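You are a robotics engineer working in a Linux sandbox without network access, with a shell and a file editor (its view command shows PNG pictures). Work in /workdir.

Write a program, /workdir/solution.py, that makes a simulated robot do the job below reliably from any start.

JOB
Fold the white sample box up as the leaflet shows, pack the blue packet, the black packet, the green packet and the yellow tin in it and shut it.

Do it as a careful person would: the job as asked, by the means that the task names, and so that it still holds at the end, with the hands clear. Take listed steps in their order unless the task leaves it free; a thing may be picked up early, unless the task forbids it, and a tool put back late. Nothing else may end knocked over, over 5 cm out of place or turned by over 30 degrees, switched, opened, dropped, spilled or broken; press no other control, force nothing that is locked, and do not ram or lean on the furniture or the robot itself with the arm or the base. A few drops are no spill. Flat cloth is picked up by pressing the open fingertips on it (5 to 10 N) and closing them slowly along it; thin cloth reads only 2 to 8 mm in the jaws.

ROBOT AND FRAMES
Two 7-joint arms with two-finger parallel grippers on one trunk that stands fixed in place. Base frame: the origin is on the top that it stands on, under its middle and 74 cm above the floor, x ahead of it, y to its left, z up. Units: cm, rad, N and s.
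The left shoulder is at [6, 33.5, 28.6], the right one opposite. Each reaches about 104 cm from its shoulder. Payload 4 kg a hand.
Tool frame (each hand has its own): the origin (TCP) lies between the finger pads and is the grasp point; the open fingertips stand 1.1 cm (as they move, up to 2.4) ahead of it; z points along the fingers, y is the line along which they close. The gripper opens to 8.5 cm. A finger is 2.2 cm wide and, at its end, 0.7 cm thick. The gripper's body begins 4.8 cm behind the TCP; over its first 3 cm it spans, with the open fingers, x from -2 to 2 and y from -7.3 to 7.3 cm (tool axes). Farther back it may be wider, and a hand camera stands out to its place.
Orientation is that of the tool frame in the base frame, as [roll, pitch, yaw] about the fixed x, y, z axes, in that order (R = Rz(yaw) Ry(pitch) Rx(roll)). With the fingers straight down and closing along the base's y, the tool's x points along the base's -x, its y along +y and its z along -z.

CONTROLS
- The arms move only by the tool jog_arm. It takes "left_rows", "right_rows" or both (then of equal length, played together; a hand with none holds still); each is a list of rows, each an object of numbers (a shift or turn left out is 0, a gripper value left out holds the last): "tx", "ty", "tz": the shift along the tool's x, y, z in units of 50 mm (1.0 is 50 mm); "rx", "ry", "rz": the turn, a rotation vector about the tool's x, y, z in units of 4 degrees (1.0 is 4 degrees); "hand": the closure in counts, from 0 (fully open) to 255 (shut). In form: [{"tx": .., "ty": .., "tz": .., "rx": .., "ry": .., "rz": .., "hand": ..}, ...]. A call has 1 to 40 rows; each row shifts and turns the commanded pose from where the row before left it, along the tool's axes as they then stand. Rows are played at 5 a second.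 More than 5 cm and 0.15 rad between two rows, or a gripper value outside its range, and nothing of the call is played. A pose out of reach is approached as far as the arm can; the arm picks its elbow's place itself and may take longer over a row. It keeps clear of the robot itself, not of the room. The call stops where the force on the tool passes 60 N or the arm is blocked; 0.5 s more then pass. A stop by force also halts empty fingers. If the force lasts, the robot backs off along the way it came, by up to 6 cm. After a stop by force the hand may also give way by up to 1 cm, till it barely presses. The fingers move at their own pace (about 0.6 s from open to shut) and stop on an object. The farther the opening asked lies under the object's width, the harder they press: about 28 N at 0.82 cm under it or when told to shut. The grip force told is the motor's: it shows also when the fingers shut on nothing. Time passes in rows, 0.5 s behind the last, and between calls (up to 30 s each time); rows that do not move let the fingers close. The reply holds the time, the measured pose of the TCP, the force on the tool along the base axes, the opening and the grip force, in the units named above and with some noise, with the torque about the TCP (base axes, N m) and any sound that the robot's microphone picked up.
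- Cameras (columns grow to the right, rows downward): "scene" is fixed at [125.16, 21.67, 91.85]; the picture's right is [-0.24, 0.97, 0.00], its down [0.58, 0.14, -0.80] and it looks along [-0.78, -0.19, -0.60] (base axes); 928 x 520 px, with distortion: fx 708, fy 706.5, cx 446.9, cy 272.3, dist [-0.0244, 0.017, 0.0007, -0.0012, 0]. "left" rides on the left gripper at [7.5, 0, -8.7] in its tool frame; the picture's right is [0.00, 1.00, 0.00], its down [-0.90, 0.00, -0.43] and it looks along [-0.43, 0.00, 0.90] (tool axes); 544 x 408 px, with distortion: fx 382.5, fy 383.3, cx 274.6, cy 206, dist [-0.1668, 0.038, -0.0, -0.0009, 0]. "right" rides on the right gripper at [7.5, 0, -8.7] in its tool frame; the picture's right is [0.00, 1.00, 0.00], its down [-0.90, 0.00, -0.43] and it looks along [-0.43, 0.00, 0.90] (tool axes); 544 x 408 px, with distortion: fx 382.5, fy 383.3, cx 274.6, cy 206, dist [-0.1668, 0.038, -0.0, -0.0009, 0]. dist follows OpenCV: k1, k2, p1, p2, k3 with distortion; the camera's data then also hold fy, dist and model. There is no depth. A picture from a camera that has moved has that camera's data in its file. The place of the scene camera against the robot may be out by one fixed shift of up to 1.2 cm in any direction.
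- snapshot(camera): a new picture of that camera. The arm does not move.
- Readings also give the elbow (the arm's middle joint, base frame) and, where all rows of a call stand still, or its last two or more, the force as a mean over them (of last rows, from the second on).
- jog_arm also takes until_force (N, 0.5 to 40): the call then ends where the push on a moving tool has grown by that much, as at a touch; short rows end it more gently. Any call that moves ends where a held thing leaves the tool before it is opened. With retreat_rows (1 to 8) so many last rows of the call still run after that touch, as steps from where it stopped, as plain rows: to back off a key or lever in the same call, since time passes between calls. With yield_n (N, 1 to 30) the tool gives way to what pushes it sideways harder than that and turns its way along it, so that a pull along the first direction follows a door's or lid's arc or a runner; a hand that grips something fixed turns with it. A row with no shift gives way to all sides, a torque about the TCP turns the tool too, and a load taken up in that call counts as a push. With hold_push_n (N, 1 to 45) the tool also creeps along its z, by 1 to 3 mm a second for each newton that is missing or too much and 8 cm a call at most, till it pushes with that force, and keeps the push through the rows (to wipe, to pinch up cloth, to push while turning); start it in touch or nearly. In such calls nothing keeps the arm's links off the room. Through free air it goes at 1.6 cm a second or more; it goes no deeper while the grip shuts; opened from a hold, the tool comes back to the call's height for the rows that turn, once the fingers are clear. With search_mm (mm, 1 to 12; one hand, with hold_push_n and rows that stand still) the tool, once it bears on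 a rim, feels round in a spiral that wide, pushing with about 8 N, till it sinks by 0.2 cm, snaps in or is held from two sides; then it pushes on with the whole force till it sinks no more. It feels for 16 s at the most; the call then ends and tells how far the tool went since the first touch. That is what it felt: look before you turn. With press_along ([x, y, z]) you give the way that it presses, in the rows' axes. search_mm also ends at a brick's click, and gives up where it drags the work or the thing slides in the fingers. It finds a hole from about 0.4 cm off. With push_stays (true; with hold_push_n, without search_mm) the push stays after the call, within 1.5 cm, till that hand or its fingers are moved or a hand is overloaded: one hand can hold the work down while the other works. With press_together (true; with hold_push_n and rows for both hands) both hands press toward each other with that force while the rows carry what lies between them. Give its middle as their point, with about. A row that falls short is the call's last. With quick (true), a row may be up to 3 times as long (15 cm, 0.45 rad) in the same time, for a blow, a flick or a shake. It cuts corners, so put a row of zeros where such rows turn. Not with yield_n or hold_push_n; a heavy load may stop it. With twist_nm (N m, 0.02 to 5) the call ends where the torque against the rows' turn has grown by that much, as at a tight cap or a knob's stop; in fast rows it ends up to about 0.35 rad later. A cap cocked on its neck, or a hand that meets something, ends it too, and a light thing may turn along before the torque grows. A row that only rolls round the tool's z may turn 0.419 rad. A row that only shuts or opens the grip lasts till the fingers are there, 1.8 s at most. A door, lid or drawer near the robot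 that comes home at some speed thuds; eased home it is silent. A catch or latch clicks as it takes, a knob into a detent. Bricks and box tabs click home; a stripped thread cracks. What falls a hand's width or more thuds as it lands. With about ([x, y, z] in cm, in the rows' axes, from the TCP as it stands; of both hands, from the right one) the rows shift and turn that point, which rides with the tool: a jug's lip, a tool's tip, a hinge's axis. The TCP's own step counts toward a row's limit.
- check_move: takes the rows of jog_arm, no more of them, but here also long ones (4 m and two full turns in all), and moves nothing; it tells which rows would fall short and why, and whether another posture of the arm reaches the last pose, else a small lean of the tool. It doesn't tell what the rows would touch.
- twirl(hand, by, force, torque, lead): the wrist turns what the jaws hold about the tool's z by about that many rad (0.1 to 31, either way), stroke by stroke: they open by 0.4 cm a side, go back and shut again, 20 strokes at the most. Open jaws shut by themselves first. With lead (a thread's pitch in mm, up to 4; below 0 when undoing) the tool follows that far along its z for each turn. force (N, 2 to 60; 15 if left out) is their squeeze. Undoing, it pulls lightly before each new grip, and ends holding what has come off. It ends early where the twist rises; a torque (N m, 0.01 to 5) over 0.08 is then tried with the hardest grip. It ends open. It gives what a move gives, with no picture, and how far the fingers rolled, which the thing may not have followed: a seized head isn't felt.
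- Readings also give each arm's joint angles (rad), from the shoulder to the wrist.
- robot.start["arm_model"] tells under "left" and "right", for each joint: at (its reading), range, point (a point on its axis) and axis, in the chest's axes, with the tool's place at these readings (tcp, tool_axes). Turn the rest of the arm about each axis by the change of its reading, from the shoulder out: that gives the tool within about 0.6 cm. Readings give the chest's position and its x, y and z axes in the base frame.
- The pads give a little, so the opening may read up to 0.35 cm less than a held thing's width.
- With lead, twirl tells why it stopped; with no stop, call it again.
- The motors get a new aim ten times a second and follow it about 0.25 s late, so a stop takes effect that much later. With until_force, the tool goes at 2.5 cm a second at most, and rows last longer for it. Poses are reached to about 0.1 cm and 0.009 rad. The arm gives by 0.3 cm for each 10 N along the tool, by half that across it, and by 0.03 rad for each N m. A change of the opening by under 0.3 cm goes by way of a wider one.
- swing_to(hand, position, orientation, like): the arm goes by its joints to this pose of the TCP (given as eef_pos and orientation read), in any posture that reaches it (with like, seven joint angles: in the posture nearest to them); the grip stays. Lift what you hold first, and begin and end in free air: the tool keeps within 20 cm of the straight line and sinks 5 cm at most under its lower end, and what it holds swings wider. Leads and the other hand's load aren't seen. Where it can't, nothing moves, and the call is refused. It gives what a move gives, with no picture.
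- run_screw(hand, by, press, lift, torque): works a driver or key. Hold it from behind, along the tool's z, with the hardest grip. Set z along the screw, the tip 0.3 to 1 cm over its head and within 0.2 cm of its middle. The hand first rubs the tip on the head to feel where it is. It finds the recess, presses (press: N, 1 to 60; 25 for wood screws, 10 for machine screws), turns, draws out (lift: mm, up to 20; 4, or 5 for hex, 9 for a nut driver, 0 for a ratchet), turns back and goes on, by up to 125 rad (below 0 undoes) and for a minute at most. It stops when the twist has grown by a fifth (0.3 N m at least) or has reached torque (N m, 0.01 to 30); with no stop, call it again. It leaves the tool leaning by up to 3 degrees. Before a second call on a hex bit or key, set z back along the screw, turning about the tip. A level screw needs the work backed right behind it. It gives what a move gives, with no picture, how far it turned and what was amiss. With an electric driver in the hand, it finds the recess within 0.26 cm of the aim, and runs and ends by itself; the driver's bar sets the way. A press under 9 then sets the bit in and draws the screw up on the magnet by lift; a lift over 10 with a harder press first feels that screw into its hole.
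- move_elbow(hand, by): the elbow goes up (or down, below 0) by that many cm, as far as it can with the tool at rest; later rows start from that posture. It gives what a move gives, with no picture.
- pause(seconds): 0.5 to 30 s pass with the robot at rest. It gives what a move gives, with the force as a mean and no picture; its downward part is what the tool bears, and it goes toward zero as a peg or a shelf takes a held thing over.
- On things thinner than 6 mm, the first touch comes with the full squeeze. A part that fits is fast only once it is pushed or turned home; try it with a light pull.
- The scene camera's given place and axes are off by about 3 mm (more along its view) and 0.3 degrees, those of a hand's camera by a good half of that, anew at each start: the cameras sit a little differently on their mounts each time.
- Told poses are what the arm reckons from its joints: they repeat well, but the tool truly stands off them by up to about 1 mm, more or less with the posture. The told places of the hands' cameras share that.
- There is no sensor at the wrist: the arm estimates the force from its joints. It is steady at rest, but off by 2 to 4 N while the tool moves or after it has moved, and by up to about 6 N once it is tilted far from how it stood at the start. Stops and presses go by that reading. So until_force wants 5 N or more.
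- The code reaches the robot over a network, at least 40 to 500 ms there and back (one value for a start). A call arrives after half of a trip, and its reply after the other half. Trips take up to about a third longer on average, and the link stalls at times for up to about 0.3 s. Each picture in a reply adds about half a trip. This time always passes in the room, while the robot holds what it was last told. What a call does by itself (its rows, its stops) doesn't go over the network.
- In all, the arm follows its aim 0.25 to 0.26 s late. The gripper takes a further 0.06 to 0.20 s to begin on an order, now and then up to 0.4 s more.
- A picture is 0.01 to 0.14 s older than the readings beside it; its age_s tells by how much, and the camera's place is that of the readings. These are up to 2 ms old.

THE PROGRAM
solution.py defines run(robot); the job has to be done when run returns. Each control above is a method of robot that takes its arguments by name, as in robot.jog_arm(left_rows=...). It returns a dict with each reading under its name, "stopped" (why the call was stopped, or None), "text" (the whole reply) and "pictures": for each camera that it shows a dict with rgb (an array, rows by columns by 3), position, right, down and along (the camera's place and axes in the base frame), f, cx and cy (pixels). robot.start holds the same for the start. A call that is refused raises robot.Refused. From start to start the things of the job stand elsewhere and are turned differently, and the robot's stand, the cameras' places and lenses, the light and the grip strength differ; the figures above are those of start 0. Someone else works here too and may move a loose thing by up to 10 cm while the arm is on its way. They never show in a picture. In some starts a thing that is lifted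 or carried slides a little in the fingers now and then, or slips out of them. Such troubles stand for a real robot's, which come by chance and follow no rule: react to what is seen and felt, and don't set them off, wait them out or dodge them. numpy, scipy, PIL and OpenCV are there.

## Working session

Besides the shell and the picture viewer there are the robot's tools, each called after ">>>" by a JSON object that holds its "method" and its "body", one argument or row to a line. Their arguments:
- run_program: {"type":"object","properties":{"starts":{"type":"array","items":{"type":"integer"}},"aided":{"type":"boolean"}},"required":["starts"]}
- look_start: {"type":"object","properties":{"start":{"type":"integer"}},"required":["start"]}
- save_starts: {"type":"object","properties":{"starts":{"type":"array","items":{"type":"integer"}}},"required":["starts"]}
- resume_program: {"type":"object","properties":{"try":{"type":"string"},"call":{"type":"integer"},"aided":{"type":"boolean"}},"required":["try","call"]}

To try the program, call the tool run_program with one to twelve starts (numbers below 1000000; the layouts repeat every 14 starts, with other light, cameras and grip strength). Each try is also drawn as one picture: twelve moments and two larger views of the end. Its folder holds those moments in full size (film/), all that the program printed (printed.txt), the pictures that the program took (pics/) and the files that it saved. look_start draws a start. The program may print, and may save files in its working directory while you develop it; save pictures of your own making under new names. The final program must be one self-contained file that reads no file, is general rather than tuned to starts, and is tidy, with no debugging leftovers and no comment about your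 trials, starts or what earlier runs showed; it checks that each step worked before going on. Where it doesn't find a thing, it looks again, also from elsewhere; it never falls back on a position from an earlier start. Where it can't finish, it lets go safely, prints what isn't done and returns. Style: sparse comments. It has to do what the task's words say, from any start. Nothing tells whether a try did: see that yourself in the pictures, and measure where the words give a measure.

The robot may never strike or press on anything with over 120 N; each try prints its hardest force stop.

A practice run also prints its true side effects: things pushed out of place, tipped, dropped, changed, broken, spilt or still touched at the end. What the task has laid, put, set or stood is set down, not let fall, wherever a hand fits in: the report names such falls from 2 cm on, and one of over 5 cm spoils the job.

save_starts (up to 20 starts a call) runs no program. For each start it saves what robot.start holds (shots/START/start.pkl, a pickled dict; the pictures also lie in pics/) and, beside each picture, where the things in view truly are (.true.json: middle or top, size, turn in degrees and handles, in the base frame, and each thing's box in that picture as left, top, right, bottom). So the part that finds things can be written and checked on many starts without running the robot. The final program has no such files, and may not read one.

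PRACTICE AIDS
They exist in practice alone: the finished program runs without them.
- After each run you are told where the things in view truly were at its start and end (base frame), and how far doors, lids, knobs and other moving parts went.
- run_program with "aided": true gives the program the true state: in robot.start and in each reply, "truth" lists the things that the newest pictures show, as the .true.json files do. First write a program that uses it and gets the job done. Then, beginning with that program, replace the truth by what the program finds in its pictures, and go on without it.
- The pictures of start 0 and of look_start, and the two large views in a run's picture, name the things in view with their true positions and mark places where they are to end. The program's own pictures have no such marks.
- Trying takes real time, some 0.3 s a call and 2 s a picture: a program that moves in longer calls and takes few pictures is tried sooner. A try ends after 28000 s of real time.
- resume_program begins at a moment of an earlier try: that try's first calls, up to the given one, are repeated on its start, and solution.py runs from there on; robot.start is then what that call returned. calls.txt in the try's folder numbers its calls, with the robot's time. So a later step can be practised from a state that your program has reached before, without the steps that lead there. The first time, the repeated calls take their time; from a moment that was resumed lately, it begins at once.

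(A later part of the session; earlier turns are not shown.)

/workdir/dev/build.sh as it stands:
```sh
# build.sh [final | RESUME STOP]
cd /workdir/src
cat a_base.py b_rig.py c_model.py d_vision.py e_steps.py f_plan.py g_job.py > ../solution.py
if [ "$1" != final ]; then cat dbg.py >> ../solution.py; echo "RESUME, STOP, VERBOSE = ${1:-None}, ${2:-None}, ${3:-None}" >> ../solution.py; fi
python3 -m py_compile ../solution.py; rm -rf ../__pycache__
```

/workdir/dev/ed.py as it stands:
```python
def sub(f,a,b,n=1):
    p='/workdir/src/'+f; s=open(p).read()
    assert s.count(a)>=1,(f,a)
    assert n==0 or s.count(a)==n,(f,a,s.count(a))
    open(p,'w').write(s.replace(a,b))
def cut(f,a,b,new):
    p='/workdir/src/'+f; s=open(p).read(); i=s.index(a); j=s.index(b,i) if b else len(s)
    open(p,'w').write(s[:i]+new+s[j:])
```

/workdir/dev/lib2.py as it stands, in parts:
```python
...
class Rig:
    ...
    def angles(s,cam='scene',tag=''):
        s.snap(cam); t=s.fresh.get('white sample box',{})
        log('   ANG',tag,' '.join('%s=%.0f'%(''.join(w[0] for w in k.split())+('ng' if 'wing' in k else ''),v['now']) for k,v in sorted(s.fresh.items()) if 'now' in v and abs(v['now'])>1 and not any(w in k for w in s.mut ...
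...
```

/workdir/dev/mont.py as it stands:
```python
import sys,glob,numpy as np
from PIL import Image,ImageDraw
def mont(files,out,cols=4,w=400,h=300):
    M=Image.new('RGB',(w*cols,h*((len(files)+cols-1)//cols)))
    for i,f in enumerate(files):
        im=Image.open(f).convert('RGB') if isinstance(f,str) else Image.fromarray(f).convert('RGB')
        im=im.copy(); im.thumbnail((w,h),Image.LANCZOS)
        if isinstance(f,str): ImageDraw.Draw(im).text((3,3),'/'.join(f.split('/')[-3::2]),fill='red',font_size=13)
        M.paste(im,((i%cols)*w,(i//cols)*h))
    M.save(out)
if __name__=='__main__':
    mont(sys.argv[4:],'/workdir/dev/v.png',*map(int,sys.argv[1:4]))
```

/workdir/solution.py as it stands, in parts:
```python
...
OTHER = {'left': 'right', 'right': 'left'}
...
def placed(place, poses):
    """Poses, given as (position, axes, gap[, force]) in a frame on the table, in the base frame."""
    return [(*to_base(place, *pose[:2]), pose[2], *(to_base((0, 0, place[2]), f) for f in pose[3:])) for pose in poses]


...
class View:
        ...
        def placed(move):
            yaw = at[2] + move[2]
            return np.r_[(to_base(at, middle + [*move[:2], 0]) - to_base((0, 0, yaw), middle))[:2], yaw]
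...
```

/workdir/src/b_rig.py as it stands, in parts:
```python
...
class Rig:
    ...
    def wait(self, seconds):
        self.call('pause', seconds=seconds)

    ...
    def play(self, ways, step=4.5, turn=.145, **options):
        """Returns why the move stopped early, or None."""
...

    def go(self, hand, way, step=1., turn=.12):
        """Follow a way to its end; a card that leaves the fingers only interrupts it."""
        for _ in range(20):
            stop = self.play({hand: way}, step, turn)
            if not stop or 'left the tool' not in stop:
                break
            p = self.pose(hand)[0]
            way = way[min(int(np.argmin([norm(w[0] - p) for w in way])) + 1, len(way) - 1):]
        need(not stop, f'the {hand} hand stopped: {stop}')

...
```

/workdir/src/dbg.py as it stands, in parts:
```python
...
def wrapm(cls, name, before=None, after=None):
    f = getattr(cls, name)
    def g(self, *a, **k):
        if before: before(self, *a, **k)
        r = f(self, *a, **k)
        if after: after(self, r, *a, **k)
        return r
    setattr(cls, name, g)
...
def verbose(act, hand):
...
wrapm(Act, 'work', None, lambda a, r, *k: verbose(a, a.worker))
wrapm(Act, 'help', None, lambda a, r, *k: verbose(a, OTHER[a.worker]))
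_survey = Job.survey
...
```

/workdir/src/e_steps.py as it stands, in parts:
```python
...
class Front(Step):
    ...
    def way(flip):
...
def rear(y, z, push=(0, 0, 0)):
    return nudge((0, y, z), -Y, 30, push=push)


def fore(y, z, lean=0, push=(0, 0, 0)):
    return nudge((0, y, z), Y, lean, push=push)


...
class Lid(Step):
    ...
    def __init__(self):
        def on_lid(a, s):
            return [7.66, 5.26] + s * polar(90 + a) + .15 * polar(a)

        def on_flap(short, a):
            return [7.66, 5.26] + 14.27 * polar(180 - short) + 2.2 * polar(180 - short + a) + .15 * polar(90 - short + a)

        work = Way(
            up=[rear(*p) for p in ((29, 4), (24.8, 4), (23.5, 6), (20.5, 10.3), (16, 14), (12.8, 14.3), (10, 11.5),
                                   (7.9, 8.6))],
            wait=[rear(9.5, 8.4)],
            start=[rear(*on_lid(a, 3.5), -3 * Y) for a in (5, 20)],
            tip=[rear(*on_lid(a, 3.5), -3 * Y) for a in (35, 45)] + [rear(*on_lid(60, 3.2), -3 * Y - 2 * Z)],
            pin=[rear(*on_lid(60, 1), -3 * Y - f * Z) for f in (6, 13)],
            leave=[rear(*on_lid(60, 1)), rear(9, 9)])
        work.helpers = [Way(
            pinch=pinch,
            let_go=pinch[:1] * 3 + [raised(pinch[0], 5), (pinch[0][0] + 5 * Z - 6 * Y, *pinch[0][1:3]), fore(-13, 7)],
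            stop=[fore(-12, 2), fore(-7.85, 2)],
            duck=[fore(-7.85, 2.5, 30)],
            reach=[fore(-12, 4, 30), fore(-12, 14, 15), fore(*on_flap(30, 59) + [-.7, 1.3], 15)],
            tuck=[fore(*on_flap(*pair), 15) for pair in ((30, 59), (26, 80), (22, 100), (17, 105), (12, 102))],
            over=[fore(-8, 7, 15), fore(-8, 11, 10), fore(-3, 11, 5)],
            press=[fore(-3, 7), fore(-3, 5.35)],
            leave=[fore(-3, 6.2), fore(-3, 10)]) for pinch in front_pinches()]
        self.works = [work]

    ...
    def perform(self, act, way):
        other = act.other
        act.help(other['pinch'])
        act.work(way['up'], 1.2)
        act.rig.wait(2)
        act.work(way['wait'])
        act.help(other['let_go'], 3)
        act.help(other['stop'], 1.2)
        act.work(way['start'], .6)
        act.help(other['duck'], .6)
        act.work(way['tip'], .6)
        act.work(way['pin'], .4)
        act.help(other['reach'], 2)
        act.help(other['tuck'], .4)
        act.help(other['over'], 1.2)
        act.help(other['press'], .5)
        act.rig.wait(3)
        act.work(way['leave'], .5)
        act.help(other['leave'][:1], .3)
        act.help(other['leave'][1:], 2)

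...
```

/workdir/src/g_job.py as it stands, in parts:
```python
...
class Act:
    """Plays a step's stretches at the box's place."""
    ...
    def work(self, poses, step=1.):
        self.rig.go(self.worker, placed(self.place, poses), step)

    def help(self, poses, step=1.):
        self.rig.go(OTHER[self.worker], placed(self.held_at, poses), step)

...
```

```bash
cd /workdir; cut -c1-230 runs/066_start158/log.txt
```

```text
      454 [rear(*on_ r p [0.06 6.92 8.01] lag [-0.02  0.02  0.1 ] F [ 0. -1.  4.] gap 8.50 | bw=90 llwng=96 l=49 lf=58 rlwng=95 |
      456 [rear(*on_ r p [-0.01  7.71  7.38] lag [0.05 0.02 0.08] F [-1.  1.  4.] gap 8.50 | bw=90 llwng=96 l=47 lf=58 rlwng=95 |
      458 [rear(*on_ r p [-0.    8.26  6.81] lag [ 0.05 -0.03 -0.03] F [-1. -0.  7.] gap 8.50 | bw=90 llwng=96 l=48 lf=58 rlwng=95 |
      460 [rear(*on_ r p [-0.    8.08  6.52] lag [ 0.12 -0.04 -0.24] F [-1.  1. 12.] gap 8.50 | bw=90 llwng=96 l=59 lf=58 rlwng=95 |
      462 [rear(*on_ r p [0.01 8.07 6.48] lag [ 0.16 -0.01 -0.69] F [-1.  1. 25.] gap 8.50 | bw=90 llwng=96 l=60 lf=58 rlwng=95 |
      464 [reach] l p [ 0.09 -8.9  13.36] lag [-0.09  0.17  0.13] F [-0.  1.  1.] gap 8.48 | bw=90 llwng=96 l=60 lf=58 rlwng=95 |
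      466 [tuck][k:k l p [ 0.06 -8.11 12.05] lag [-0.06  0.08  0.14] F [-0.  1.  1.] gap 8.48 | bw=90 llwng=96 l=60 lf=58 rlwng=95 |
      468 [tuck][k:k l p [ 0.01 -8.1  10.51] lag [-0.01  0.19  0.04] F [-0.  1.  1.] gap 8.50 | bw=90 llwng=96 l=64 lf=73 rlwng=95 |
      470 [tuck][k:k l p [ 0.03 -7.7   9.13] lag [-0.03  0.19  0.08] F [-1. -1.  1.] gap 8.50 | bw=90 llwng=96 l=69 lf=90 rlwng=95 |
      472 [tuck][k:k l p [ 0.01 -7.73  8.1 ] lag [-0.01  0.18 -0.14] F [ 0. -2.  3.] gap 8.50 | bw=89 llwng=96 l=73 lf=93 rlwng=95 |
      474 [tuck][k:k l p [ 0.07 -8.    6.74] lag [-0.07  0.22  0.01] F [ 1. -1.  2.] gap 8.50 | bw=90 llwng=96 l=73 lf=95 rlwng=95 |
      476 [over] l p [ 0.1  -4.38 11.84] lag [-0.1   0.19  0.11] F [ 2.  0. -2.] gap 8.48 | bw=90 llwng=96 l=73 lf=94 rlwng=95 |
      478 [press] l p [-0.1  -4.   10.23] lag [ 0.1  -0.1  -3.83] F [14. -5. 51.] gap 8.50 | bw=86 llwng=96 l=78 lf=90 rlwng=95 |
## The box is folded, packed and shut.
END 46r bw=86 fw=89 iw=87 lbe=89 llwng=96 ls=89 l=78 lf=90 rbe=89 rlwng=95 rs=89 wt=94
```

```bash
cd /workdir/src; python3 - <<'E'
exec(open('../dev/ed.py').read())
sub('e_steps.py', """            pin=[rear(*on_lid(60, 1), -3 * Y - f * Z) for f in (6, 13)],
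            leave=[rear(*on_lid(60, 1)), rear(9, 9)])""", """            slip=[rear(*on_lid(a, s), -3 * Y) for a, s in ((42, 3.2), (38, 2.2), (38, 1.4))],
            pin=[rear(*on_lid(a, 1.25), -3 * Y - f * Z) for a, f in ((50, 7), (60, 13))],
            leave=[rear(*on_lid(60, 1.25)), rear(9, 9)])""")
sub('e_steps.py', "((30, 59), (26, 80), (22, 100), (17, 105), (12, 102))", "((30, 59), (27, 85), (24, 110), (19, 120), (13, 114))")
sub('e_steps.py', """        act.work(way['pin'], .4)
""", """        act.work(way['slip'] + way['pin'], .4)  # the fingers slide to the hinge only while the lid is steep
""")
sub('e_steps.py', """        act.help(other['press'], .5)
        act.rig.wait(3)""", """        act.help(other['press'], .5, until_force=20)
        act.rig.wait(3)""")
sub('g_job.py', """    def help(self, poses, step=1.):
        self.rig.go(OTHER[self.worker], placed(self.held_at, poses), step)""", """    def help(self, poses, step=1., **options):
        self.rig.go(OTHER[self.worker], placed(self.held_at, poses), step, **options)""")
sub('b_rig.py', """    def go(self, hand, way, step=1., turn=.12):""", """    def go(self, hand, way, step=1., turn=.12, **options):""")
sub('b_rig.py', """            stop = self.play({hand: way}, step, turn)
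""", """            stop = self.play({hand: way}, step, turn, **options)
""")
sub('dbg.py', "wrapm(Act, 'help', None, lambda a, r, *k: verbose(a, OTHER[a.worker]))", "wrapm(Act, 'help', None, lambda a, r, *k, **o: verbose(a, OTHER[a.worker]))")
E
cd ..; cat > dev/exp1.py <<'E'
_help = Act.help
def fine(self, poses, *a, **k):
    if poses is self.other.stretches.get('tuck'):
        for p in poses[1:]: _help(self, [p] if p is not poses[1] else poses[:2], *a, **k)
    else: _help(self, poses, *a, **k)
Act.help = fine
E
sh dev/build.sh "'/workdir/runs/061_start158/state452.pkl'" None "(('lid',),('side','ear','front','top','inner','wing'),1,(0,0,0),('tip','pin','tuck','over','press'))"; cat dev/exp1.py >> solution.py
```

```text
(no output)
```

>>> {"method": "resume_program", "body": {
  "try": "061_start158",
  "call": 452,
  "aided": true
}}

```text
start 158: the program ran to its end; ended at 1368 s after 46 calls; force stops 0; side effects: none; picture: runs/067_start158/film.png
truly, at the start (base frame, cm): white sample box middle [23.4, -28.4, 0.2], turned 43.0 degrees; blue packet middle [43.9, -49.1, 1.0], turned -65.0 degrees; white sample box inside top [23.3, -28.2, 0.3], turned 43.0 degrees; black packet middle [36.5, -51.3, 0.9], turned -43.0 degrees; green packet middle [45.0, -19.1, 1.0], turned 74.0 degrees; yellow tin middle [25.6, -57.4, 0.9], turned 0.0 degrees; white sample box right front ear middle [38.6, -28.1, 0.2], turned to -0.0 degrees (shut 90.0, open 0.0); leaflet middle [27.0, 8.3, 13.3], turned -55.0 degrees; white sample box inner wall middle [34.4, -40.0, 0.2], turned to -0.0 degrees (shut 90.0, open 0.0); white sample box wall top middle [32.4, -37.9, 0.2], turned to -0.0 degrees (shut 90.0, open 0.0); white sample box front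 wall middle [30.4, -35.8, 0.2], turned to -0.0 degrees (shut 90.0, open 0.0); white sample box right side middle [31.6, -20.7, 0.2], turned to -0.0 degrees (shut 90.0, open 0.0); white sample box right back ear middle [24.5, -13.3, 0.2], turned to 0.0 degrees (shut 90.0, open 0.0); white sample box right lid wing middle [16.9, -6.7, 0.2], turned to 0.0 degrees (shut 90.0, open 0.0); white sample box back wall middle [16.4, -20.9, 0.2], turned to -0.0 degrees (shut 90.0, open 0.0); white sample box left side middle [15.3, -36.1, 0.2], turned to 0.0 degrees (shut 90.0, open 0.0)
truly, at the end (base frame, cm): white sample box middle [45.5, -23.0, 0.2], turned 156.0 degrees; white sample box inside top [45.4, -23.1, 0.3], turned 156.0 degrees; white sample box back wall middle [42.3, -30.0, 2.7], turned to 89.6 degrees (shut 90.0, open 0.0); white sample box lid middle [45.3, -23.5, 5.1], turned to 91.4 degrees (shut 90.0, open 0.0); white sample box left lid wing middle [52.7, -26.5, 3.2], turned to 95.7 degrees (shut 90.0, open 0.0); white sample box left side middle [53.4, -26.6, 2.7], turned to 89.3 degrees (shut 90.0, open 0.0); white sample box right lid wing middle [38.1, -19.9, 3.2], turned to 95.3 degrees (shut 90.0, open 0.0); white sample box right side middle [37.6, -19.4, 2.7], turned to 89.3 degrees (shut 90.0, open 0.0); white sample box wall top middle [48.5, -16.3, 5.3], turned to 82.1 degrees (shut 90.0, open 0.0); white sample box lid flap middle [48.2, -17.0, 2.9], turned to 88.7 degrees (shut 90.0, open 0.0); white sample box inner wall middle [48.4, -16.6, 2.8], turned to 97.0 degrees (shut 90.0, open 0.0); white sample box front wall middle [48.6, -16.0, 2.7], turned to 89.5 degrees (shut 90.0, open 0.0)
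truly, parts that move: white sample box right front ear turns from 90 (shut) to 0 (open) degrees: -0 at the start, -0 to 89.6 on the way, 89.6 at the end; white sample box inner wall turns from 90 (shut) to 0 (open) degrees: -0 at the start, -0 to 97 on the way, 97 at the end; white sample box wall top turns from 90 (shut) to 0 (open) degrees: -0 at the start, -0 to 84.1 on the way, 82.1 at the end; white sample box front wall turns from 90 (shut) to 0 (open) degrees: -0 at the start, -0 to 89.5 on the way, 89.5 at the end; white sample box right side turns from 90 (shut) to 0 (open) degrees: -0 at the start, -0 to 89.3 on the way, 89.3 at the end; white sample box right back ear turns from 90 (shut) to 0 (open) degrees: 0 at the start, 0 to 90.3 on the way, 89.6 at the end; white sample box right lid wing turns from 90 (shut) to 0 (open) degrees: 0 at the start, 0 to 95.3 on the way, 95.3 at the end; white sample box back wall turns from 90 (shut) to 0 (open) degrees: -0 at the start, -0 to 90.5 on the way, 89.6 at the end
```

```bash
cd /workdir; cut -c1-230 runs/067_start158/log.txt | grep "|\|##\|END"
```

```text
      461 [pinch]) l p [-0.05 -7.34  5.01] lag [ 0.05  0.01 -0.  ] F [-0. -1.  0.] gap 0.95 | bw=23 lf=58 |
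      470 [tip] r p [-0.18  6.31  7.45] lag [ 0.24 -0.03 -0.18] F [-1.  1.  9.] gap 8.50 | bw=90 l=60 lf=58 |
      472 [slip] + w r p [-0.11  8.07  6.45] lag [ 0.29 -0.04 -0.65] F [-1.  4. 19.] gap 8.50 | bw=90 l=60 lf=58 |
      475 [tuck] l p [-0.05 -7.75 10.64] lag [0.05 0.07 0.04] F [ 0. -1.  1.] gap 8.50 | bw=90 l=63 lf=82 |
      477 [tuck] l p [-0.05 -7.13  9.58] lag [0.05 0.12 0.03] F [ 0. -3.  2.] gap 8.50 | bw=89 l=67 lf=103 |
      479 [tuck] l p [-0.08 -7.01  8.42] lag [0.08 0.12 0.02] F [ 0. -4.  2.] gap 8.50 | bw=89 l=72 lf=110 |
      481 [tuck] l p [-0.05 -7.39  6.92] lag [0.05 0.09 0.09] F [-1. -3.  0.] gap 8.50 | bw=89 l=79 lf=106 |
      483 [over] l p [-0.01 -4.27 11.93] lag [0.01 0.09 0.02] F [-0. -1. -0.] gap 8.48 | bw=90 l=77 lf=97 |
      485 [press] l p [-0.06 -4.05  6.35] lag [ 0.06 -0.05  0.05] F [ 0. -1.  3.] gap 8.50 | bw=90 l=91 lf=89 |
   look at [ 45.4 -22.9 153.1] m0.97 n2 lid=90 | bw=90 fw=90 iw=97 llwng=96 l=91 lf=89 rlwng=95 wt=82
## The box is folded, packed and shut.
END 100r bw=90 fw=90 iw=97 lbe=90 llwng=96 ls=89 l=91 lf=89 rbe=90 rlwng=95 rs=89 wt=82
```

```bash
cd /workdir/src; python3 - <<'E'
exec(open('../dev/ed.py').read())
sub('e_steps.py', """            reach=[fore(-12, 4, 30), fore(-12, 14, 15), fore(*on_flap(30, 59) + [-.7, 1.3], 15)],
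""", """            rise=[fore(-12, 4, 30), fore(-12, 9.5, 15)],
            crease=[fore(y, z, 15) for y, z in ((-8.5, 9.5), (-6.5, 8.4), (-4.5, 7.5))],
            reach=[fore(-12, 9.5, 15), fore(-12, 14, 15), fore(*on_flap(30, 59) + [-.7, 1.3], 15)],
""")
sub('e_steps.py', """        act.help(other['reach'], 2)
""", """        act.help(other['rise'], 2)
        if act.angles.get('lid', 0) > 30:  # a try that failed may have flattened the flap
            act.help(other['crease'], .4)
            act.rig.wait(2)
            act.help(other['crease'][::-1], .6)
        act.help(other['reach'], 2)
""")
E
cd ..; cat > dev/exp1.py <<'E'
_help = Act.help
def fine(self, poses, *a, **k):
    if poses is self.other.stretches.get('crease'):
        for p in poses: _help(self, [p], *a, **k)
    else: _help(self, poses, *a, **k)
Act.help = fine
E
sh dev/build.sh "'/workdir/runs/061_start158/state491.pkl'" None "(('lid',),('side','ear','front','top','inner','wing'),1,(0,0,0),('up','start','tip','pin','tuck','over','press','crease','reach'))"; cat dev/exp1.py >> solution.py
```

```text
(no output)
```

>>> {"method": "resume_program", "body": {
  "try": "061_start158",
  "call": 491,
  "aided": true
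}}

```text
start 158: the program ran to its end; ended at 1479 s after 53 calls; force stops 0; side effects: none; picture: runs/068_start158/film.png
truly, at the start (base frame, cm): white sample box middle [23.4, -28.4, 0.2], turned 43.0 degrees; blue packet middle [43.9, -49.1, 1.0], turned -65.0 degrees; white sample box inside top [23.3, -28.2, 0.3], turned 43.0 degrees; black packet middle [36.5, -51.3, 0.9], turned -43.0 degrees; green packet middle [45.0, -19.1, 1.0], turned 74.0 degrees; yellow tin middle [25.6, -57.4, 0.9], turned 0.0 degrees; white sample box right front ear middle [38.6, -28.1, 0.2], turned to -0.0 degrees (shut 90.0, open 0.0); leaflet middle [27.0, 8.3, 13.3], turned -55.0 degrees; white sample box inner wall middle [34.4, -40.0, 0.2], turned to -0.0 degrees (shut 90.0, open 0.0); white sample box wall top middle [32.4, -37.9, 0.2], turned to -0.0 degrees (shut 90.0, open 0.0); white sample box front wall middle [30.4, -35.8, 0.2], turned to -0.0 degrees (shut 90.0, open 0.0); white sample box right side middle [31.6, -20.7, 0.2], turned to -0.0 degrees (shut 90.0, open 0.0); white sample box right back ear middle [24.5, -13.3, 0.2], turned to 0.0 degrees (shut 90.0, open 0.0); white sample box right lid wing middle [16.9, -6.7, 0.2], turned to 0.0 degrees (shut 90.0, open 0.0); white sample box back wall middle [16.4, -20.9, 0.2], turned to -0.0 degrees (shut 90.0, open 0.0); white sample box left side middle [15.3, -36.1, 0.2], turned to 0.0 degrees (shut 90.0, open 0.0)
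truly, at the end (base frame, cm): white sample box middle [45.1, -24.2, 0.2], turned 156.0 degrees; white sample box inside top [45.1, -24.4, 0.3], turned 156.0 degrees; white sample box back wall middle [42.0, -31.3, 2.7], turned to 87.6 degrees (shut 90.0, open 0.0); white sample box lid middle [44.8, -24.9, 5.2], turned to 92.8 degrees (shut 90.0, open 0.0); white sample box left back ear middle [47.5, -33.3, 2.7], turned to 89.5 degrees (shut 90.0, open 0.0); white sample box right back ear middle [36.8, -28.6, 2.7], turned to 89.5 degrees (shut 90.0, open 0.0); white sample box left lid wing middle [52.4, -27.9, 3.3], turned to 93.6 degrees (shut 90.0, open 0.0); white sample box right lid wing middle [37.5, -21.3, 3.3], turned to 92.2 degrees (shut 90.0, open 0.0); white sample box left side middle [53.0, -27.7, 2.7], turned to 90.1 degrees (shut 90.0, open 0.0); white sample box right side middle [37.2, -20.7, 2.7], turned to 89.3 degrees (shut 90.0, open 0.0); white sample box wall top middle [48.1, -17.5, 5.3], turned to 79.9 degrees (shut 90.0, open 0.0); white sample box lid flap middle [47.8, -18.3, 3.0], turned to 86.9 degrees (shut 90.0, open 0.0); white sample box inner wall middle [47.9, -17.8, 2.9], turned to 99.2 degrees (shut 90.0, open 0.0); white sample box front wall middle [48.2, -17.2, 2.7], turned to 89.5 degrees (shut 90.0, open 0.0)
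truly, parts that move: white sample box right front ear turns from 90 (shut) to 0 (open) degrees: -0 at the start, -0 to -0 on the way, -0 at the end; white sample box inner wall turns from 90 (shut) to 0 (open) degrees: -0 at the start, -0 to 99.2 on the way, 99.2 at the end; white sample box wall top turns from 90 (shut) to 0 (open) degrees: -0 at the start, -0 to 82.1 on the way, 79.9 at the end; white sample box front wall turns from 90 (shut) to 0 (open) degrees: -0 at the start, -0 to 90.6 on the way, 89.5 at the end; white sample box right side turns from 90 (shut) to 0 (open) degrees: -0 at the start, -0 to 89.3 on the way, 89.3 at the end; white sample box right back ear turns from 90 (shut) to 0 (open) degrees: 0 at the start, 0 to 93.1 on the way, 89.5 at the end; white sample box right lid wing turns from 90 (shut) to 0 (open) degrees: 0 at the start, 0 to 94.3 on the way, 92.2 at the end; white sample box back wall turns from 90 (shut) to 0 (open) degrees: -0 at the start, -0 to 87.7 on the way, 87.6 at the end
```

```bash
cd /workdir; cut -c1-230 runs/068_start158/log.txt | grep "|\|##\|END"
```

```text
      500 [pinch]) l p [ 0.07 -7.36  4.91] lag [-0.07  0.03  0.1 ] F [-1. -0.  0.] gap 0.95 | bw=50 l=55 lf=31 |
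      502 [up] r p [-0.09  9.58  9.11] lag [ 0.09 -0.2  -0.15] F [-1.  5. 10.] gap 8.50 | bw=56 l=63 lf=31 |
      508 [start] r p [-0.02  8.07  8.91] lag [ 0.07 -0.16  0.05] F [-1.  5.  5.] gap 8.50 | bw=71 l=57 lf=31 |
      511 [tip] r p [0.08 6.27 7.24] lag [-0.02  0.01  0.03] F [-1. -0.  7.] gap 8.50 | bw=86 l=80 lf=31 |
      513 [slip] + w r p [0.04 8.21 6.58] lag [ 0.13 -0.19 -0.76] F [ 0.  2. 29.] gap 8.50 | bw=84 l=68 lf=31 |
      516 [crease] l p [-0.01 -9.8  10.25] lag [ 0.01 -0.04 -0.02] F [1. 0. 1.] gap 8.50 | bw=84 l=68 lf=31 |
      518 [crease] l p [-0.01 -8.1   8.92] lag [0.01 0.27 0.21] F [ 0. -4.  0.] gap 8.50 | bw=83 l=64 lf=64 |
      520 [crease] l p [-0.01 -6.12  7.94] lag [0.01 0.29 0.29] F [-0. -4. -1.] gap 8.50 | bw=82 l=62 lf=97 |
      523 [crease][: l p [ 0.05 -9.8  10.21] lag [-0.05 -0.03  0.02] F [-0.  1. -0.] gap 8.50 | bw=84 l=67 lf=42 |
      525 [reach] l p [ 0.01 -8.68 13.51] lag [-0.01 -0.05 -0.02] F [ 2. -1.  0.] gap 8.50 | bw=84 l=68 lf=42 |
      527 [tuck] l p [-0.01 -7.43  7.05] lag [ 0.01  0.13 -0.04] F [ 1. -4.  3.] gap 8.50 | bw=86 l=82 lf=100 |
      529 [over] l p [ 0.02 -4.14 11.9 ] lag [-0.02 -0.05  0.05] F [ 0. -0. -1.] gap 8.50 | bw=86 l=82 lf=93 |
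      531 [press] l p [ 0.   -4.07  6.43] lag [-0.   -0.03 -0.03] F [-0. -0.  1.] gap 8.50 | bw=88 l=93 lf=93 |
   look at [ 45.2 -24.4 156.1] m0.98 n2 lid=91 | bw=88 fw=90 iw=99 llwng=94 l=93 lf=87 rlwng=92 wt=80
## The box is folded, packed and shut.
END 177r bw=88 fw=90 iw=99 lbe=90 llwng=94 ls=90 l=93 lf=87 rbe=90 rlwng=92 rs=89 wt=80
```

```bash
cd /workdir/src; python3 - <<'E'
exec(open('../dev/ed.py').read())
sub('e_steps.py', "((-8.5, 9.5), (-6.5, 8.4), (-4.5, 7.5))", "((-8.5, 9.5), (-6.5, 8.4), (-4, 7.3))")
E
cd ..; grep -n -B8 -A8 "60 N\|force on" runs/061_start154/log.txt | cut -c1-220; sed -n 203,222p runs/061_start154/calls.txt; ls runs/061_start154/state*
```

```text
17-[153 471s 708r] PARK yellow tin right db0.0 [47.  7. 30.] -> [12. 14.  0.] err [-0.05 -0.2 ]
18-[163 519s 774r] SLIDE left [-9.  0.  5.] 0.0 to [ 41.    6.1 128.8] 7
19-[172 563s 822r] FOLD e-+ right 0 0
20-   look at [ 41.3   6.3 128.8] err [-0.15 -0.3 ] -0.2 m0.99 n1 e-+=86 | lbe=87 lfe=87 ls=85 rbe=86 rfe=85 rs=86
21-[187 604s 870r] FOLD inner left 0 1
22-   settle 0.32 bears 0.91
23-   look at [ 40.8   5.9 128.9] err [-0.13  0.26] -0.1 m0.99 n1 inner=10 | iw=17 wt=4
24-[203 642s 915r] FOLD front left 1 2
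25:     >> 217 jog_arm stopped in row 7 (right hand): the force on the tool passed its limit at 60 N (the readings are from after the stop)
26:## Setback: the left hand stopped: stopped in row 7 (right hand): the force on the tool passed its limit at 60 N 
27-   look at [ 41.2   6.3 129.1] err [ 0.03 -0.22] 0.1 m0.97 n2 front=48 | fw=47 iw=13 wt=1
28-[227 708s 992r] FOLD front left 1 4
29-     >> 244 jog_arm heard: click, click
30-   look at [ 40.9   6.1 129.2] err [0.04 0.08] 0.2 m1.00 n1 front=89 | fw=90 iw=96 wt=84
31-[251 790s 1077r] FOLD w- left 0 1
32-   settle 0.00 bears 0.85
33-   look at [ 41.1   6.3 129.5] err [-0.13 -0.25] 0.5 m0.98 n1 w-=104 | fw=90 iw=96 llwng=97 wt=84
34-[272 857s 1143r] FOLD w+ right 0 9
203 642.0 s snapshot
204 653.0 s jog_arm
205 655.0 s jog_arm
206 656.3 s move_elbow
207 656.5 s snapshot
208 658.0 s jog_arm
209 661.6 s jog_arm
210 662.6 s jog_arm
211 665.6 s jog_arm
212 667.8 s jog_arm
213 669.2 s jog_arm
214 673.2 s jog_arm
215 677.8 s jog_arm
216 680.6 s pause
217 682.8 s jog_arm
218 684.1 s pause
219 685.7 s jog_arm
220 687.3 s jog_arm
221 688.7 s jog_arm
222 690.5 s jog_arm
runs/061_start154/state028.pkl
runs/061_start154/state039.pkl
runs/061_start154/state052.pkl
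runs/061_start154/state073.pkl
runs/061_start154/state093.pkl
runs/061_start154/state111.pkl
runs/061_start154/state121.pkl
runs/061_start154/state136.pkl
runs/061_start154/state153.pkl
runs/061_start154/state163.pkl
runs/061_start154/state172.pkl
runs/061_start154/state187.pkl
runs/061_start154/state203.pkl
runs/061_start154/state227.pkl
runs/061_start154/state251.pkl
runs/061_start154/state272.pkl
runs/061_start154/state292.pkl
runs/061_start154/state312.pkl
runs/061_start154/state323.pkl
runs/061_start154/state335.pkl
runs/061_start154/state348.pkl
runs/061_start154/state353.pkl
runs/061_start154/state365.pkl
runs/061_start154/state376.pkl
runs/061_start154/state386.pkl
runs/061_start154/state402.pkl
```

```bash
cd /workdir; cat src/f_plan.py; cat dev/brief.sh
```

```text
# ---------------------------------------------------------------- choosing hands and places

ENOUGH, AMPLE = .7, 2.5
FIRM_REACH = 82  # farther out, an arm gives too much to hold the box
Choice = namedtuple('Choice', 'step work hand helper')


def spread(points, places):
    c, s = cos(places[:, 2:]), sin(places[:, 2:])
    x, y, z = np.asarray(points, float).T
    return np.stack([places[:, :1] + c * x - s * y, places[:, 1:2] + s * x + c * y, z + 0 * c], -1)


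def touching(things, points, places):
    """Per place of the box, which of the things lie at these points."""
    world = spread(points[points[:, 2] < 2.5], places)
    return np.array([from_thing(name, at, world).min(1, initial=9) < 1.2 for name, at in things.items()],
                    bool).reshape(len(things), len(places)).T


def is_flat(angles):
    return max(angles.get(('side', s), 0) for s in SIGNS) <= 60


def grips(angles):
    """Ways to take hold of the box: by a standing wall or, while it is flat, by pressing on it."""
    found = []
    walls = [(name, s) for name, s in itertools.product([('side', -1), ('side', 1), 'front'], SIGNS)
             if angles.get(name, 0) > 60]
    for name, flip in walls:
        _, out, distance, _ = PANELS[name]
        along, lean = np.cross(out, Z), 90 - min(angles[name], 90)
        thick, inset = (1, .33) if name == 'front' else (CARD, 0)
        for slant in (0, 25, -25):
            R = spin(out * cos(lean) - Z * sin(lean), np.radians(slant)) @ facing(down(-out, lean), flip * along)
            pose = tip(out * (distance - inset + 2.6 * sin(lean)) + 2.7 * Z, R, thick, grip=3.5)
            found.append(Way(abs(slant) / 50, take=[pose], hold=[(*pose[:2], thick - .8)]))
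    if is_flat(angles):
        for spot, lean, turn in itertools.product(((0, 3), (0, -5), (0, 11)), (0, 20), range(0, 360, 90)):
            back = np.r_[polar(turn), 0]
            touch = tip((*spot, CARD + 1.1 * sin(lean)), facing(down(-back, lean), back), 6)
            found.append(Way(lean / 40 + abs(spot[1] - 3) / 16, take=[raised(touch, .8)], hold=[(*touch[:3], -14 * Z)]))
    return found


class Planner:
    def __init__(self, room):
        self.room, self.doubts, self.failed_moves = room, Counter(), []

    def reach(self, hand, poses, places, roll_limit=3.3):
        """An arm's leeway in poses that are given in a frame at each of the places, and its balls."""
        centres, q = (np.stack(part, 1) for part in zip(*(balls(hand, *to_base(places, *pose[:2]), pose[2])
                                                          for pose in poses)))
        roll = abs(np.unwrap(q[..., 6], axis=1))
        before_pole = (1.72 + SIDE[hand] * q[..., 0]) * 25
        margins = joint_margin(q), self.room.clearance(centres), (roll_limit - roll) * 6, before_pole
        return np.min(margins, (0, 2)), centres

    def footing(self, feet, places):
        feet = np.array(feet, float)
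        return (from_grid(self.room.inland, spread(feet, places)) - feet[:, 2]).min(1) + ENOUGH

    def box_leeway(self, points, places):
        parts = (spread(points, some) for some in np.array_split(places, len(places) // 2000 + 1))
        return np.concatenate([np.minimum(self.room.free(world).min(1), from_columns(world[:, points[:, 2] > 1]).min(1, initial=9))
                               for world in parts])

    def rate(self, step, places, angles):
        """A mark for the best way to do a step at each place (below 0: none), and that way."""
        marks, choices = np.full(len(places), -9.), [None] * len(places)
        limit = np.minimum(self.footing([*step.feet, (*box_middle(angles)[:2], 3)], places), AMPLE)
        for work, hand in itertools.product(step.works, HANDS):
            live = np.flatnonzero((limit >= ENOUGH) & (marks < limit - .2))
            margin, centres = self.reach(hand, work.keys, places[live])
            margin = np.minimum(margin, limit[live])
            for helper in work.helpers:
                choice = Choice(step, work, hand, helper)
                drawback = .3 * (work.drawback + (helper.drawback if helper else 0)) + .4 * self.doubts[choice]
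                some = np.flatnonzero((margin >= ENOUGH) & (margin - drawback > marks[live] + .1))
                both = self.with_helper(choice, places[live[some]], centres[some], margin[some]) if helper else margin[some]
                mark = np.where(both >= ENOUGH, np.maximum(both - drawback, 0), -9)
                for i, value in zip(live[some], mark):
                    if value > marks[i]:
                        marks[i], choices[i] = value, choice
        live = np.flatnonzero(marks >= 0)
        free = self.box_leeway(step.sweep(angles), places[live])
        marks[live] = np.where(free >= ENOUGH, np.minimum(marks[live], free), -9)
        return marks, choices

    def with_helper(self, choice, places, worker, margin):
        own, helper = self.reach(OTHER[choice.hand], choice.helper.keys, places)
        stretch = norm(to_base(places, (*choice.helper.foot, 0))[:, :2] - SHOULDER[OTHER[choice.hand]][:2])
        margin = np.minimum.reduce([margin, own, self.footing([(*choice.helper.foot, 2)], places),
                                    (FIRM_REACH - stretch) / 3])
        for some in np.array_split(np.flatnonzero(margin >= ENOUGH), len(margin) // 500 + 1):
            a, b = worker[some, :, None], helper[some, None]
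            between = np.minimum(apart(a, b, ARM), apart(a, b, HAND, ARM)).min((1, 2))
            margin[some] = np.minimum(margin[some], between - 1)
        return margin

    def choose(self, steps, place, angles):
        rated = [self.rate(step, place[None], angles) for step in steps]
        marks, choices = max(rated, key=lambda r: r[0][0])
        return choices[0] if marks[0] >= 0 else None

    def ways_about(self, place, angles, things):
        """The places that the box can be slid to, each with its cost, its forerunner and the grips that reach it."""
        ways = grips(angles)
        turns = 1 if is_flat(angles) else 36
        axes = [np.arange(low + (at - low) % 2, high, 2) for at, low, high in zip(place, (-10, -70), (80, 70))]
        cells = np.stack(np.meshgrid(*axes, place[2] + 10 * np.arange(turns), indexing='ij'), -1)
        places, here = cells.reshape(-1, 3), norm(cells - place).argmin()
        footing = self.footing([(*box_middle(angles)[:2], 4), (0, 0, 3)], places)
        keep = np.flatnonzero(footing >= min(footing[here], ENOUGH))
        points = box_points(angles, 3.5)
        free = self.box_leeway(points, places[keep])
        passable = free >= min(free[keep == here][0] - .05, 1.2)
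        keep, free = keep[passable], free[passable]
        options = list(itertools.product(ways, HANDS))
        held = np.array([self.reach(hand, way['take'], places[keep], 3)[0] >= ENOUGH for way, hand in options]).T
        usable = held.any(1) | (keep == here)
        keep, free, held = keep[usable], free[usable], held[usable]
        toll = (1 + 3 * ramp(free, 3, .5) + .5 * touching(things, points, places[keep]).sum(1)
                + ramp(from_columns(spread(points, places[keep])).min(1), 0, -2))
        number = np.full(len(places), -1)
        number[keep] = np.arange(len(keep))
        number = np.pad(number.reshape(cells.shape[:3]), ((1, 1), (1, 1), (0, 0)), constant_values=-1)
        edges = []
        for move in itertools.product((-1, 0, 1), (-1, 0, 1), (0, 1) if turns > 1 else (0,)):
            other = np.roll(number, move, (0, 1, 2))
            a, b = number[(number >= 0) & (other >= 0)], other[(number >= 0) & (other >= 0)]
            shared = (held[a] & held[b]).any(1)
            edges.append(np.c_[a, b, norm(np.multiply(move, (1, 1, 1.3))) * (toll[a] + toll[b])][shared])
        a, b, length = np.concatenate(edges).T
        graph = sparse.csr_matrix((length, (a.astype(int), b.astype(int))), (len(keep),) * 2)
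        cost, before = dijkstra(graph, False, np.flatnonzero(keep == here)[0], True)
        return places[keep], cost, before, held, options

    def worth(self, groups, places, angles, things, floor):
        """How much of the remaining work can be done at each place."""
        value, live = np.zeros(len(places)), np.arange(len(places))
        for rank, group in enumerate(groups):
            marks = np.array([self.rate(step, places[live], angles)[0] for step in group])
            for step, good in zip(group, marks >= floor):
                zone = np.r_[step.works[0].low()[::3], box_points(angles, 3.5)]
                value[live[good]] -= touching(things, zone, places[live[good]]).sum(1) * 5 / len(group)
            value[live] += np.where(marks >= floor, 10 + 6 * marks, 0).sum(0)
            if rank == 0:
                value[(marks < floor).all(0)] = -np.inf
            live = live[(marks >= floor).all(0)]
            angles = {**angles, **{k: a for step in group for k, a in step.goal.items()}}
        return value

    def relocation(self, groups, place, angles, things):
        """The first slide toward a place where the work can go on: hand, grip and the places on the way."""
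        places, cost, before, held, options = self.ways_about(place, angles, things)
        near = np.argsort(cost)[1:np.isfinite(cost).sum()]
        for floor in (1.2, 0):
            value = (self.worth(groups, places[near], angles, things, floor) - cost[near] / 2
                     - np.maximum(22 - places[near, 0], 0))
            if np.isfinite(value).any():
                break
        need(np.isfinite(value).any(), 'there is no place where the arms can do the next fold')
        path = [near[value.argmax()]]
        while before[path[0]] >= 0:
            path.insert(0, before[path[0]])
        turns = np.unwrap(places[path, 2], period=360)
        return np.c_[places[path, :2], turns], held[path], options

    def viewpoint(self, focus, height, tilts, liking):
        """A hand and a pose for a picture of a point; liking(hand, pose) decides among those within reach."""
        options = []
        for hand, azimuth, (rank, tilt) in itertools.product(HANDS, range(0, 360, 20), enumerate(tilts)):
            out = np.r_[polar(azimuth), 0]
            R = facing(down(out, tilt), out)
            pose = focus + height * (Z + out * np.tan(np.radians(21 - tilt))) - R @ (7.5, 0, -8.7), R, OPEN
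            margin = self.reach(hand, [pose], np.zeros((1, 3)), 2.9)[0][0]
            sight = np.linspace(focus + 3 * Z, pose[0], 12)
            if margin > 1.5:
                clear = min(from_columns(sight).min(), self.room.free(sight).min(), 8)
                options.append((liking(hand, pose) - rank + clear / 2 + min(margin, 5) / 3, hand, pose))
        need(options, 'no hand can get a look')
        return max(options, key=lambda option: option[0])[1:]

    def can_hold(self, hand, grasp, gap, places, obstacles):
        pose = grasp.p, grasp.R, gap
        margin, centres = self.reach(hand, [raised(pose, 7), pose], places, 3.1)
        near = (obstacles.query(centres[:, 1, HAND])[0] - RADII[HAND]).min(1)
        margin = np.minimum(np.minimum(margin, near + 1), AMPLE)
        between = obstacles.query(np.linspace(centres[:, 1, 0], centres[:, 1, 1], 9)[1:-1], distance_upper_bound=1)[0]
        return np.where((margin >= ENOUGH) & (between.min(0) > .9), margin, -np.inf)

    def graspable(self, name, places, obstacles, onward=None):
        """The best leeway of a plain grasp at each place, among those that also reach one of the onward places."""
        best = np.full(len(places), -np.inf)
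        for grasp, hand in itertools.product([g for g in grasps(name) if g.drawback < .6], HANDS):
            if onward is None or self.can_hold(hand, grasp, grasp.width + .8, onward, obstacles).max() > 0:
                best = np.maximum(best, self.can_hold(hand, grasp, grasp.opening, places, obstacles))
        return best

    def transfer(self, holds, source, targets, merits, obstacles, worst):
        """The best hand, hold and target for moving a thing, or None. What failed at this place counts against them."""
        best, found = -np.inf, None
        failed = [(hand, grasp) for hand, grasp, at in self.failed_moves if norm(at[:2] - source[:2]) < 2]
        for grasp, hand in itertools.product(holds, HANDS):
            drawback = grasp.drawback + sum(1.5 + (g is grasp) for h, g in failed if h == hand)
            if drawback > worst or AMPLE + merits.max(initial=-np.inf) - drawback <= best:
                continue
            take = self.can_hold(hand, grasp, grasp.opening, source[None], obstacles)[0]
            live = np.flatnonzero(take + merits - drawback > best)
            if len(live):
                put = self.can_hold(hand, grasp, grasp.width + .8, targets[live], obstacles)
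                value = np.minimum(take, put) + merits[live] - drawback
                if value.max() > best:
                    best, found = value.max(), (hand, grasp, targets[live[value.argmax()]])
        return found
# brief.sh [run number]: anomalies with the step they came in
cd /workdir/runs; date; n=${1:-$(ls -d */ | tail -1 | cut -c1-3)}
for d in ${n}_*/; do echo "== $d"; python3 - $d <<'PY'
import sys,re
L=open(sys.argv[1]+'log.txt').read().split('\n'); step=''; shown=None; n={}
for l in L:
    if l.startswith('['):
        step=l; k=l.split()[3]; n[k]=n.get(k,0)+1; continue
    odd = l.startswith(('##','END','Trace','  File','    ')) and not l.startswith('      ') and 'click, click' not in l or l.startswith(('   hover','   found','   press')) or re.match(r'^[A-Za-z]+Error',l)
    m=re.search(r'bears ([-\d.]+)',l); odd = odd or m and float(m[1])<.55
    m=re.search(r'err \[ *([-\d.]+) +([-\d.]+) *\] ([-\d.]+) m([\d.]+)',l); odd = odd or m and (max(abs(float(m[1])),abs(float(m[2])))>.55 or abs(float(m[3]))>2 or float(m[4])<.88)
    if odd:
        if shown is not step and not l.startswith(('END','## The box is')): print(step[:130]); shown=step
        print(l[:150])
print(n, step[:18])
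PY
done
```

```bash
cd /workdir; cat src/a_base.py | sed -n 1,170p; cat dev/off.py | head -30
```

```text
"""Fold the sample box, pack the four things in it and shut it. Units: cm, N; hinge and yaw angles in degrees."""
import itertools
from collections import Counter, namedtuple
from contextlib import suppress
from functools import cache

import cv2
import numpy as np
from scipy import ndimage, sparse
from scipy.sparse.csgraph import dijkstra
from scipy.spatial import cKDTree
from scipy.spatial.transform import Rotation

X, Y, Z = np.eye(3)
HANDS = ('left', 'right')
OTHER = {'left': 'right', 'right': 'left'}
OPEN = 8.5


class Trouble(Exception):
    pass


def need(condition, complaint):
    if not condition:
        raise Trouble(complaint)


# ---------------------------------------------------------------- geometry

def sin(a):
    return np.sin(np.radians(a))


def cos(a):
    return np.cos(np.radians(a))


def norm(v):
    return np.linalg.norm(v, axis=-1)


def wrap(a):
    return (a + 180) % 360 - 180


def polar(a):
    return np.array([cos(a), sin(a)])


def spin(axis, angle):
    """Rotation matrices about a unit axis, for one angle or an array of them (rad)."""
    k = np.cross(np.eye(3), axis)
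    angle = np.asarray(angle, float)[..., None, None]
    return np.eye(3) + np.sin(angle) * k + (1 - np.cos(angle)) * (k @ k)


def turn_between(a, b):
    return Rotation.from_matrix(a.T @ b).as_rotvec()


def facing(z, x):
    """Tool axes with the fingers along z and the camera on the side of x."""
    z = z / norm(z)
    y = np.cross(z, x)
    y = y / norm(y)
    return np.stack([np.cross(y, z), y, z], 1)


def down(toward, lean):
    return toward * sin(lean) - Z * cos(lean)


def to_base(place, p, R=None):
    """Carry points (or a pose) from a frame on the table, place = (x, y, yaw), into the base frame."""
    place = np.asarray(place, float)
    B = spin(Z, np.radians(place[..., 2]))
    p = (B @ np.asarray(p, float)[..., None])[..., 0] + place * [1, 1, 0]
    return p if R is None else (p, B @ R)


def placed(place, poses):
    """Poses, given as (position, axes, gap[, force]) in a frame on the table, in the base frame."""
    return [(*to_base(place, *pose[:2]), pose[2], *(to_base((0, 0, place[2]), f) for f in pose[3:])) for pose in poses]


def to_local(place, p):
    place = np.asarray(place, float)
    return ((p - place * [1, 1, 0])[..., None, :] @ spin(Z, np.radians(place[..., 2])))[..., 0, :]


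# ---------------------------------------------------------------- arm model

UPPER, FORE, WRIST = 42.08, 31.43, 30.95
SIDE = {'left': 1, 'right': -1}
SHOULDER = {h: np.array([6, 33.5 * s, 28.6]) for h, s in SIDE.items()}
JOINT_SIGNS = {h: np.array([-s, 1, s, 1, s, 1, s]) for h, s in SIDE.items()}
JOINT_STIFFNESS = np.array([950] * 4 + [620] * 3) * 100
TOOL_GIVE = np.array([.017, .017, .03])
FLIP = np.diag([-1., -1, 1])
RADII = np.array([1.2, 1.2, 1.9, 1.9, 2.3, 2.3, 4.2, 2.6, 2.6, 4.5, 4.7, 4.7, 4.9, 4.5, 4.5, 4.8, 5.5, 5, 5, 5])
HAND_BALLS = 13
HAND, ARM, UPPER_ARM = slice(HAND_BALLS), slice(HAND_BALLS, None), slice(-3, None)
COLUMNS = ((0, 0, 5.5, 14), (0, 0, 2.5, 150), (6, 33.5, 5.2, 34), (6, -33.5, 5.2, 34))  # x, y, radius, top
BERTH = np.where(RADII > 2.5, 1.4, .4)  # what the robot keeps clear of the arms' bases on top of that


def tip_ahead(gap):
    return np.sqrt(5.7 ** 2 - (gap / 2 - .55) ** 2) - 3.29


def posture(hand, p, R):
    """Joint angles with the elbow up, each counted right-handed about its link."""
    v = p - WRIST * R[..., 2] - SHOULDER[hand]
    j1 = np.arctan2(v[..., 1], v[..., 0])
    j4 = np.arccos(np.clip((norm(v) ** 2 - UPPER ** 2 - FORE ** 2) / (2 * UPPER * FORE), -1, 1))
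    j2 = np.arctan2(norm(v[..., :2]), v[..., 2]) - np.arctan2(FORE * np.sin(j4), UPPER + FORE * np.cos(j4))
    M = np.swapaxes(spin(Z, j1) @ spin(Y, j2 + j4), -1, -2) @ R @ FLIP
    return np.stack([j1, j2, 0 * j1, j4, np.arctan2(M[..., 1, 2], M[..., 0, 2]),
                     np.arccos(np.clip(M[..., 2, 2], -1, 1)), np.arctan2(M[..., 2, 1], -M[..., 2, 0])], -1)


def forward(hand, q):
    """Tool pose and the joints' (point, axis) pairs."""
    p, R, joints = SHOULDER[hand], np.eye(3), []
    for i, length in enumerate((0, 0, UPPER, 0, FORE, 0, WRIST)):
        axis = Y if i % 2 else Z
        joints.append((p, R @ axis))
        R = R @ spin(axis, q[..., i])
        p = p + length * R[..., 2]
    return p, R @ FLIP, joints


def hand_balls(gap):
    tip = tip_ahead(gap)
    fingers = [(0, s * y, z) for y, z in ((gap / 2 + .2, tip - 1.2), (gap / 2 + 1.2, tip - 5.1), (4.5, -6.7))
               for s in (-1, 1)]
    return np.array(fingers + [(0, 0, -9), (7.3, 0, -10.3), (6, 0, -14), (-.5, 0, -14), (0, 0, -19.5),
                               (0, 0, -25), (0, 0, -WRIST)])


def balls(hand, p, R, gap):
    """Centres of the balls (RADII) that stand for an arm, and its joint angles."""
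    q = posture(hand, p, R)
    tool = p[..., None, :] + hand_balls(gap) @ np.swapaxes(R, -1, -2)
    lean = np.sin(q[..., 1])
    elbow = SHOULDER[hand] + UPPER * np.stack([lean * np.cos(q[..., 0]), lean * np.sin(q[..., 0]),
                                               np.cos(q[..., 1])], -1)
    links = [tool[..., -1, :] * (1 - u) + elbow * u for u in (.25, .5, .75, 1)]
    links += [elbow * (1 - u) + SHOULDER[hand] * u for u in (.22, .44, .66)]
    return np.concatenate([tool, np.stack(links, -2)], -2), q


def joint_margin(q):
    """Roughly the travel that is left before a joint's limit or a singular posture."""
    return np.minimum.reduce([(q[..., 3] - .42) * 9, (2.5 - q[..., 3]) * 20, (2.02 - q[..., 5]) * 25,
                              (q[..., 5] - .2) * 25, (2.2 - abs(q[..., 0])) * 25, (2.2 - abs(q[..., 4])) * 25,
                              (q[..., 1] + .33) * 20])


def apart(a, b, which_a=slice(None), which_b=slice(None)):
    a, b = a[..., which_a, :], b[..., which_b, :]
    squares = (a * a).sum(-1)[..., None] + (b * b).sum(-1)[..., None, :] - 2 * a @ np.swapaxes(b, -1, -2)
    return (np.sqrt(np.maximum(squares, 0)) - RADII[which_a, None] - RADII[which_b]).min((-1, -2))


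def from_columns(points, berth=0):
    return np.min([np.maximum(norm(points[..., :2] - (x, y)) - r, points[..., 2] - top) - berth * bool(y)
                   for x, y, r, top in COLUMNS], 0)

for f in 'a_base b_rig c_model d_vision e_steps f_plan'.split(): exec(open(f'/workdir/src/{f}.py').read())
import pickle,time,sys
from mont import mont
np.set_printoptions(precision=2,suppress=True,linewidth=170)
def load(l):
    d,place,found=pickle.load(open(f'/workdir/dev/rooms/room{l}.pkl','rb')); room=Room.__new__(Room); room.__dict__.update(d); return room,place,found
def draw(room,boxes=(),things={},label='',k=4,dots=()):
    H=(room.solid*(room.LEVELS+2)).max(-1)
    im=np.where(room.top[...,None],[200,170,140],[60,120,40]).astype(np.uint8)
    im[H>0]=cv2.applyColorMap((H*8).astype(np.uint8),cv2.COLORMAP_JET)[...,::-1][H>0]; im[from_columns(GROUND)<0]=0
    im=cv2.resize(im,None,fx=k,fy=k,interpolation=0)
    px=lambda p:np.round((p[...,:2]-GRID_ORIGIN+.5)[...,::-1]*k).astype(np.int32)
    for n,p in things.items(): cv2.fillConvexPoly(im,cv2.convexHull(px(solid(n,p))),{'bl':(0,0,0) if 'ack ' in n else (0,0,255),'gr':(0,200,0),'ye':(255,255,0)}[n[:2]])
    cols=[(255,255,255),(255,0,255),(255,0,0),(0,255,255),(255,128,0),(0,0,128),(128,0,0),(0,80,0)]
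    for i,(place,ang) in enumerate(boxes):
        for mid,_ in panels(ang).values(): cv2.polylines(im,[px(to_base(place,mid))],True,cols[i%8],1)
    for d in dots: cv2.circle(im,tuple(int(c) for c in px(np.array(d))),3,(255,0,0),-1)
    im=np.ascontiguousarray(im[::-1,::-1][20*k:,20*k:-20*k]); cv2.putText(im,str(label),(5,25),0,.9,(255,255,0),2); return im
def state(run,n):
    d=pickle.load(open('/workdir/runs/%s/state%03d.pkl'%(run,n),'rb')); room=Room.__new__(Room); room.__dict__.update(d['room']); d['room']=room; return d
def look(run,n,room=None):
    raws,place,angles,loose,truth,whites=pickle.load(open('/workdir/runs/%s/look%03d.pkl'%(run,n),'rb'))
    vs=[]
    for raw in raws:
        v=View(*raw,room); v.balance(*whites[v.camera]); p=raw[1]
        K=lambda fx,fy:np.array([[fx,0,p['cx']],[0,fy,p['cy']],[0,0,1]])
        v.rgb=cv2.undistort(np.asarray(p['rgb']),K(p['f'],p.get('fy',p['f'])),np.array(p.get('dist',[0]*5),float),None,K(v.f,v.f)); vs.append(v)
    return vs,place,angles,truth
def wire(v,place,angles,im=None,col=(255,0,0)):
    im=v.rgb.copy() if im is None else im
```

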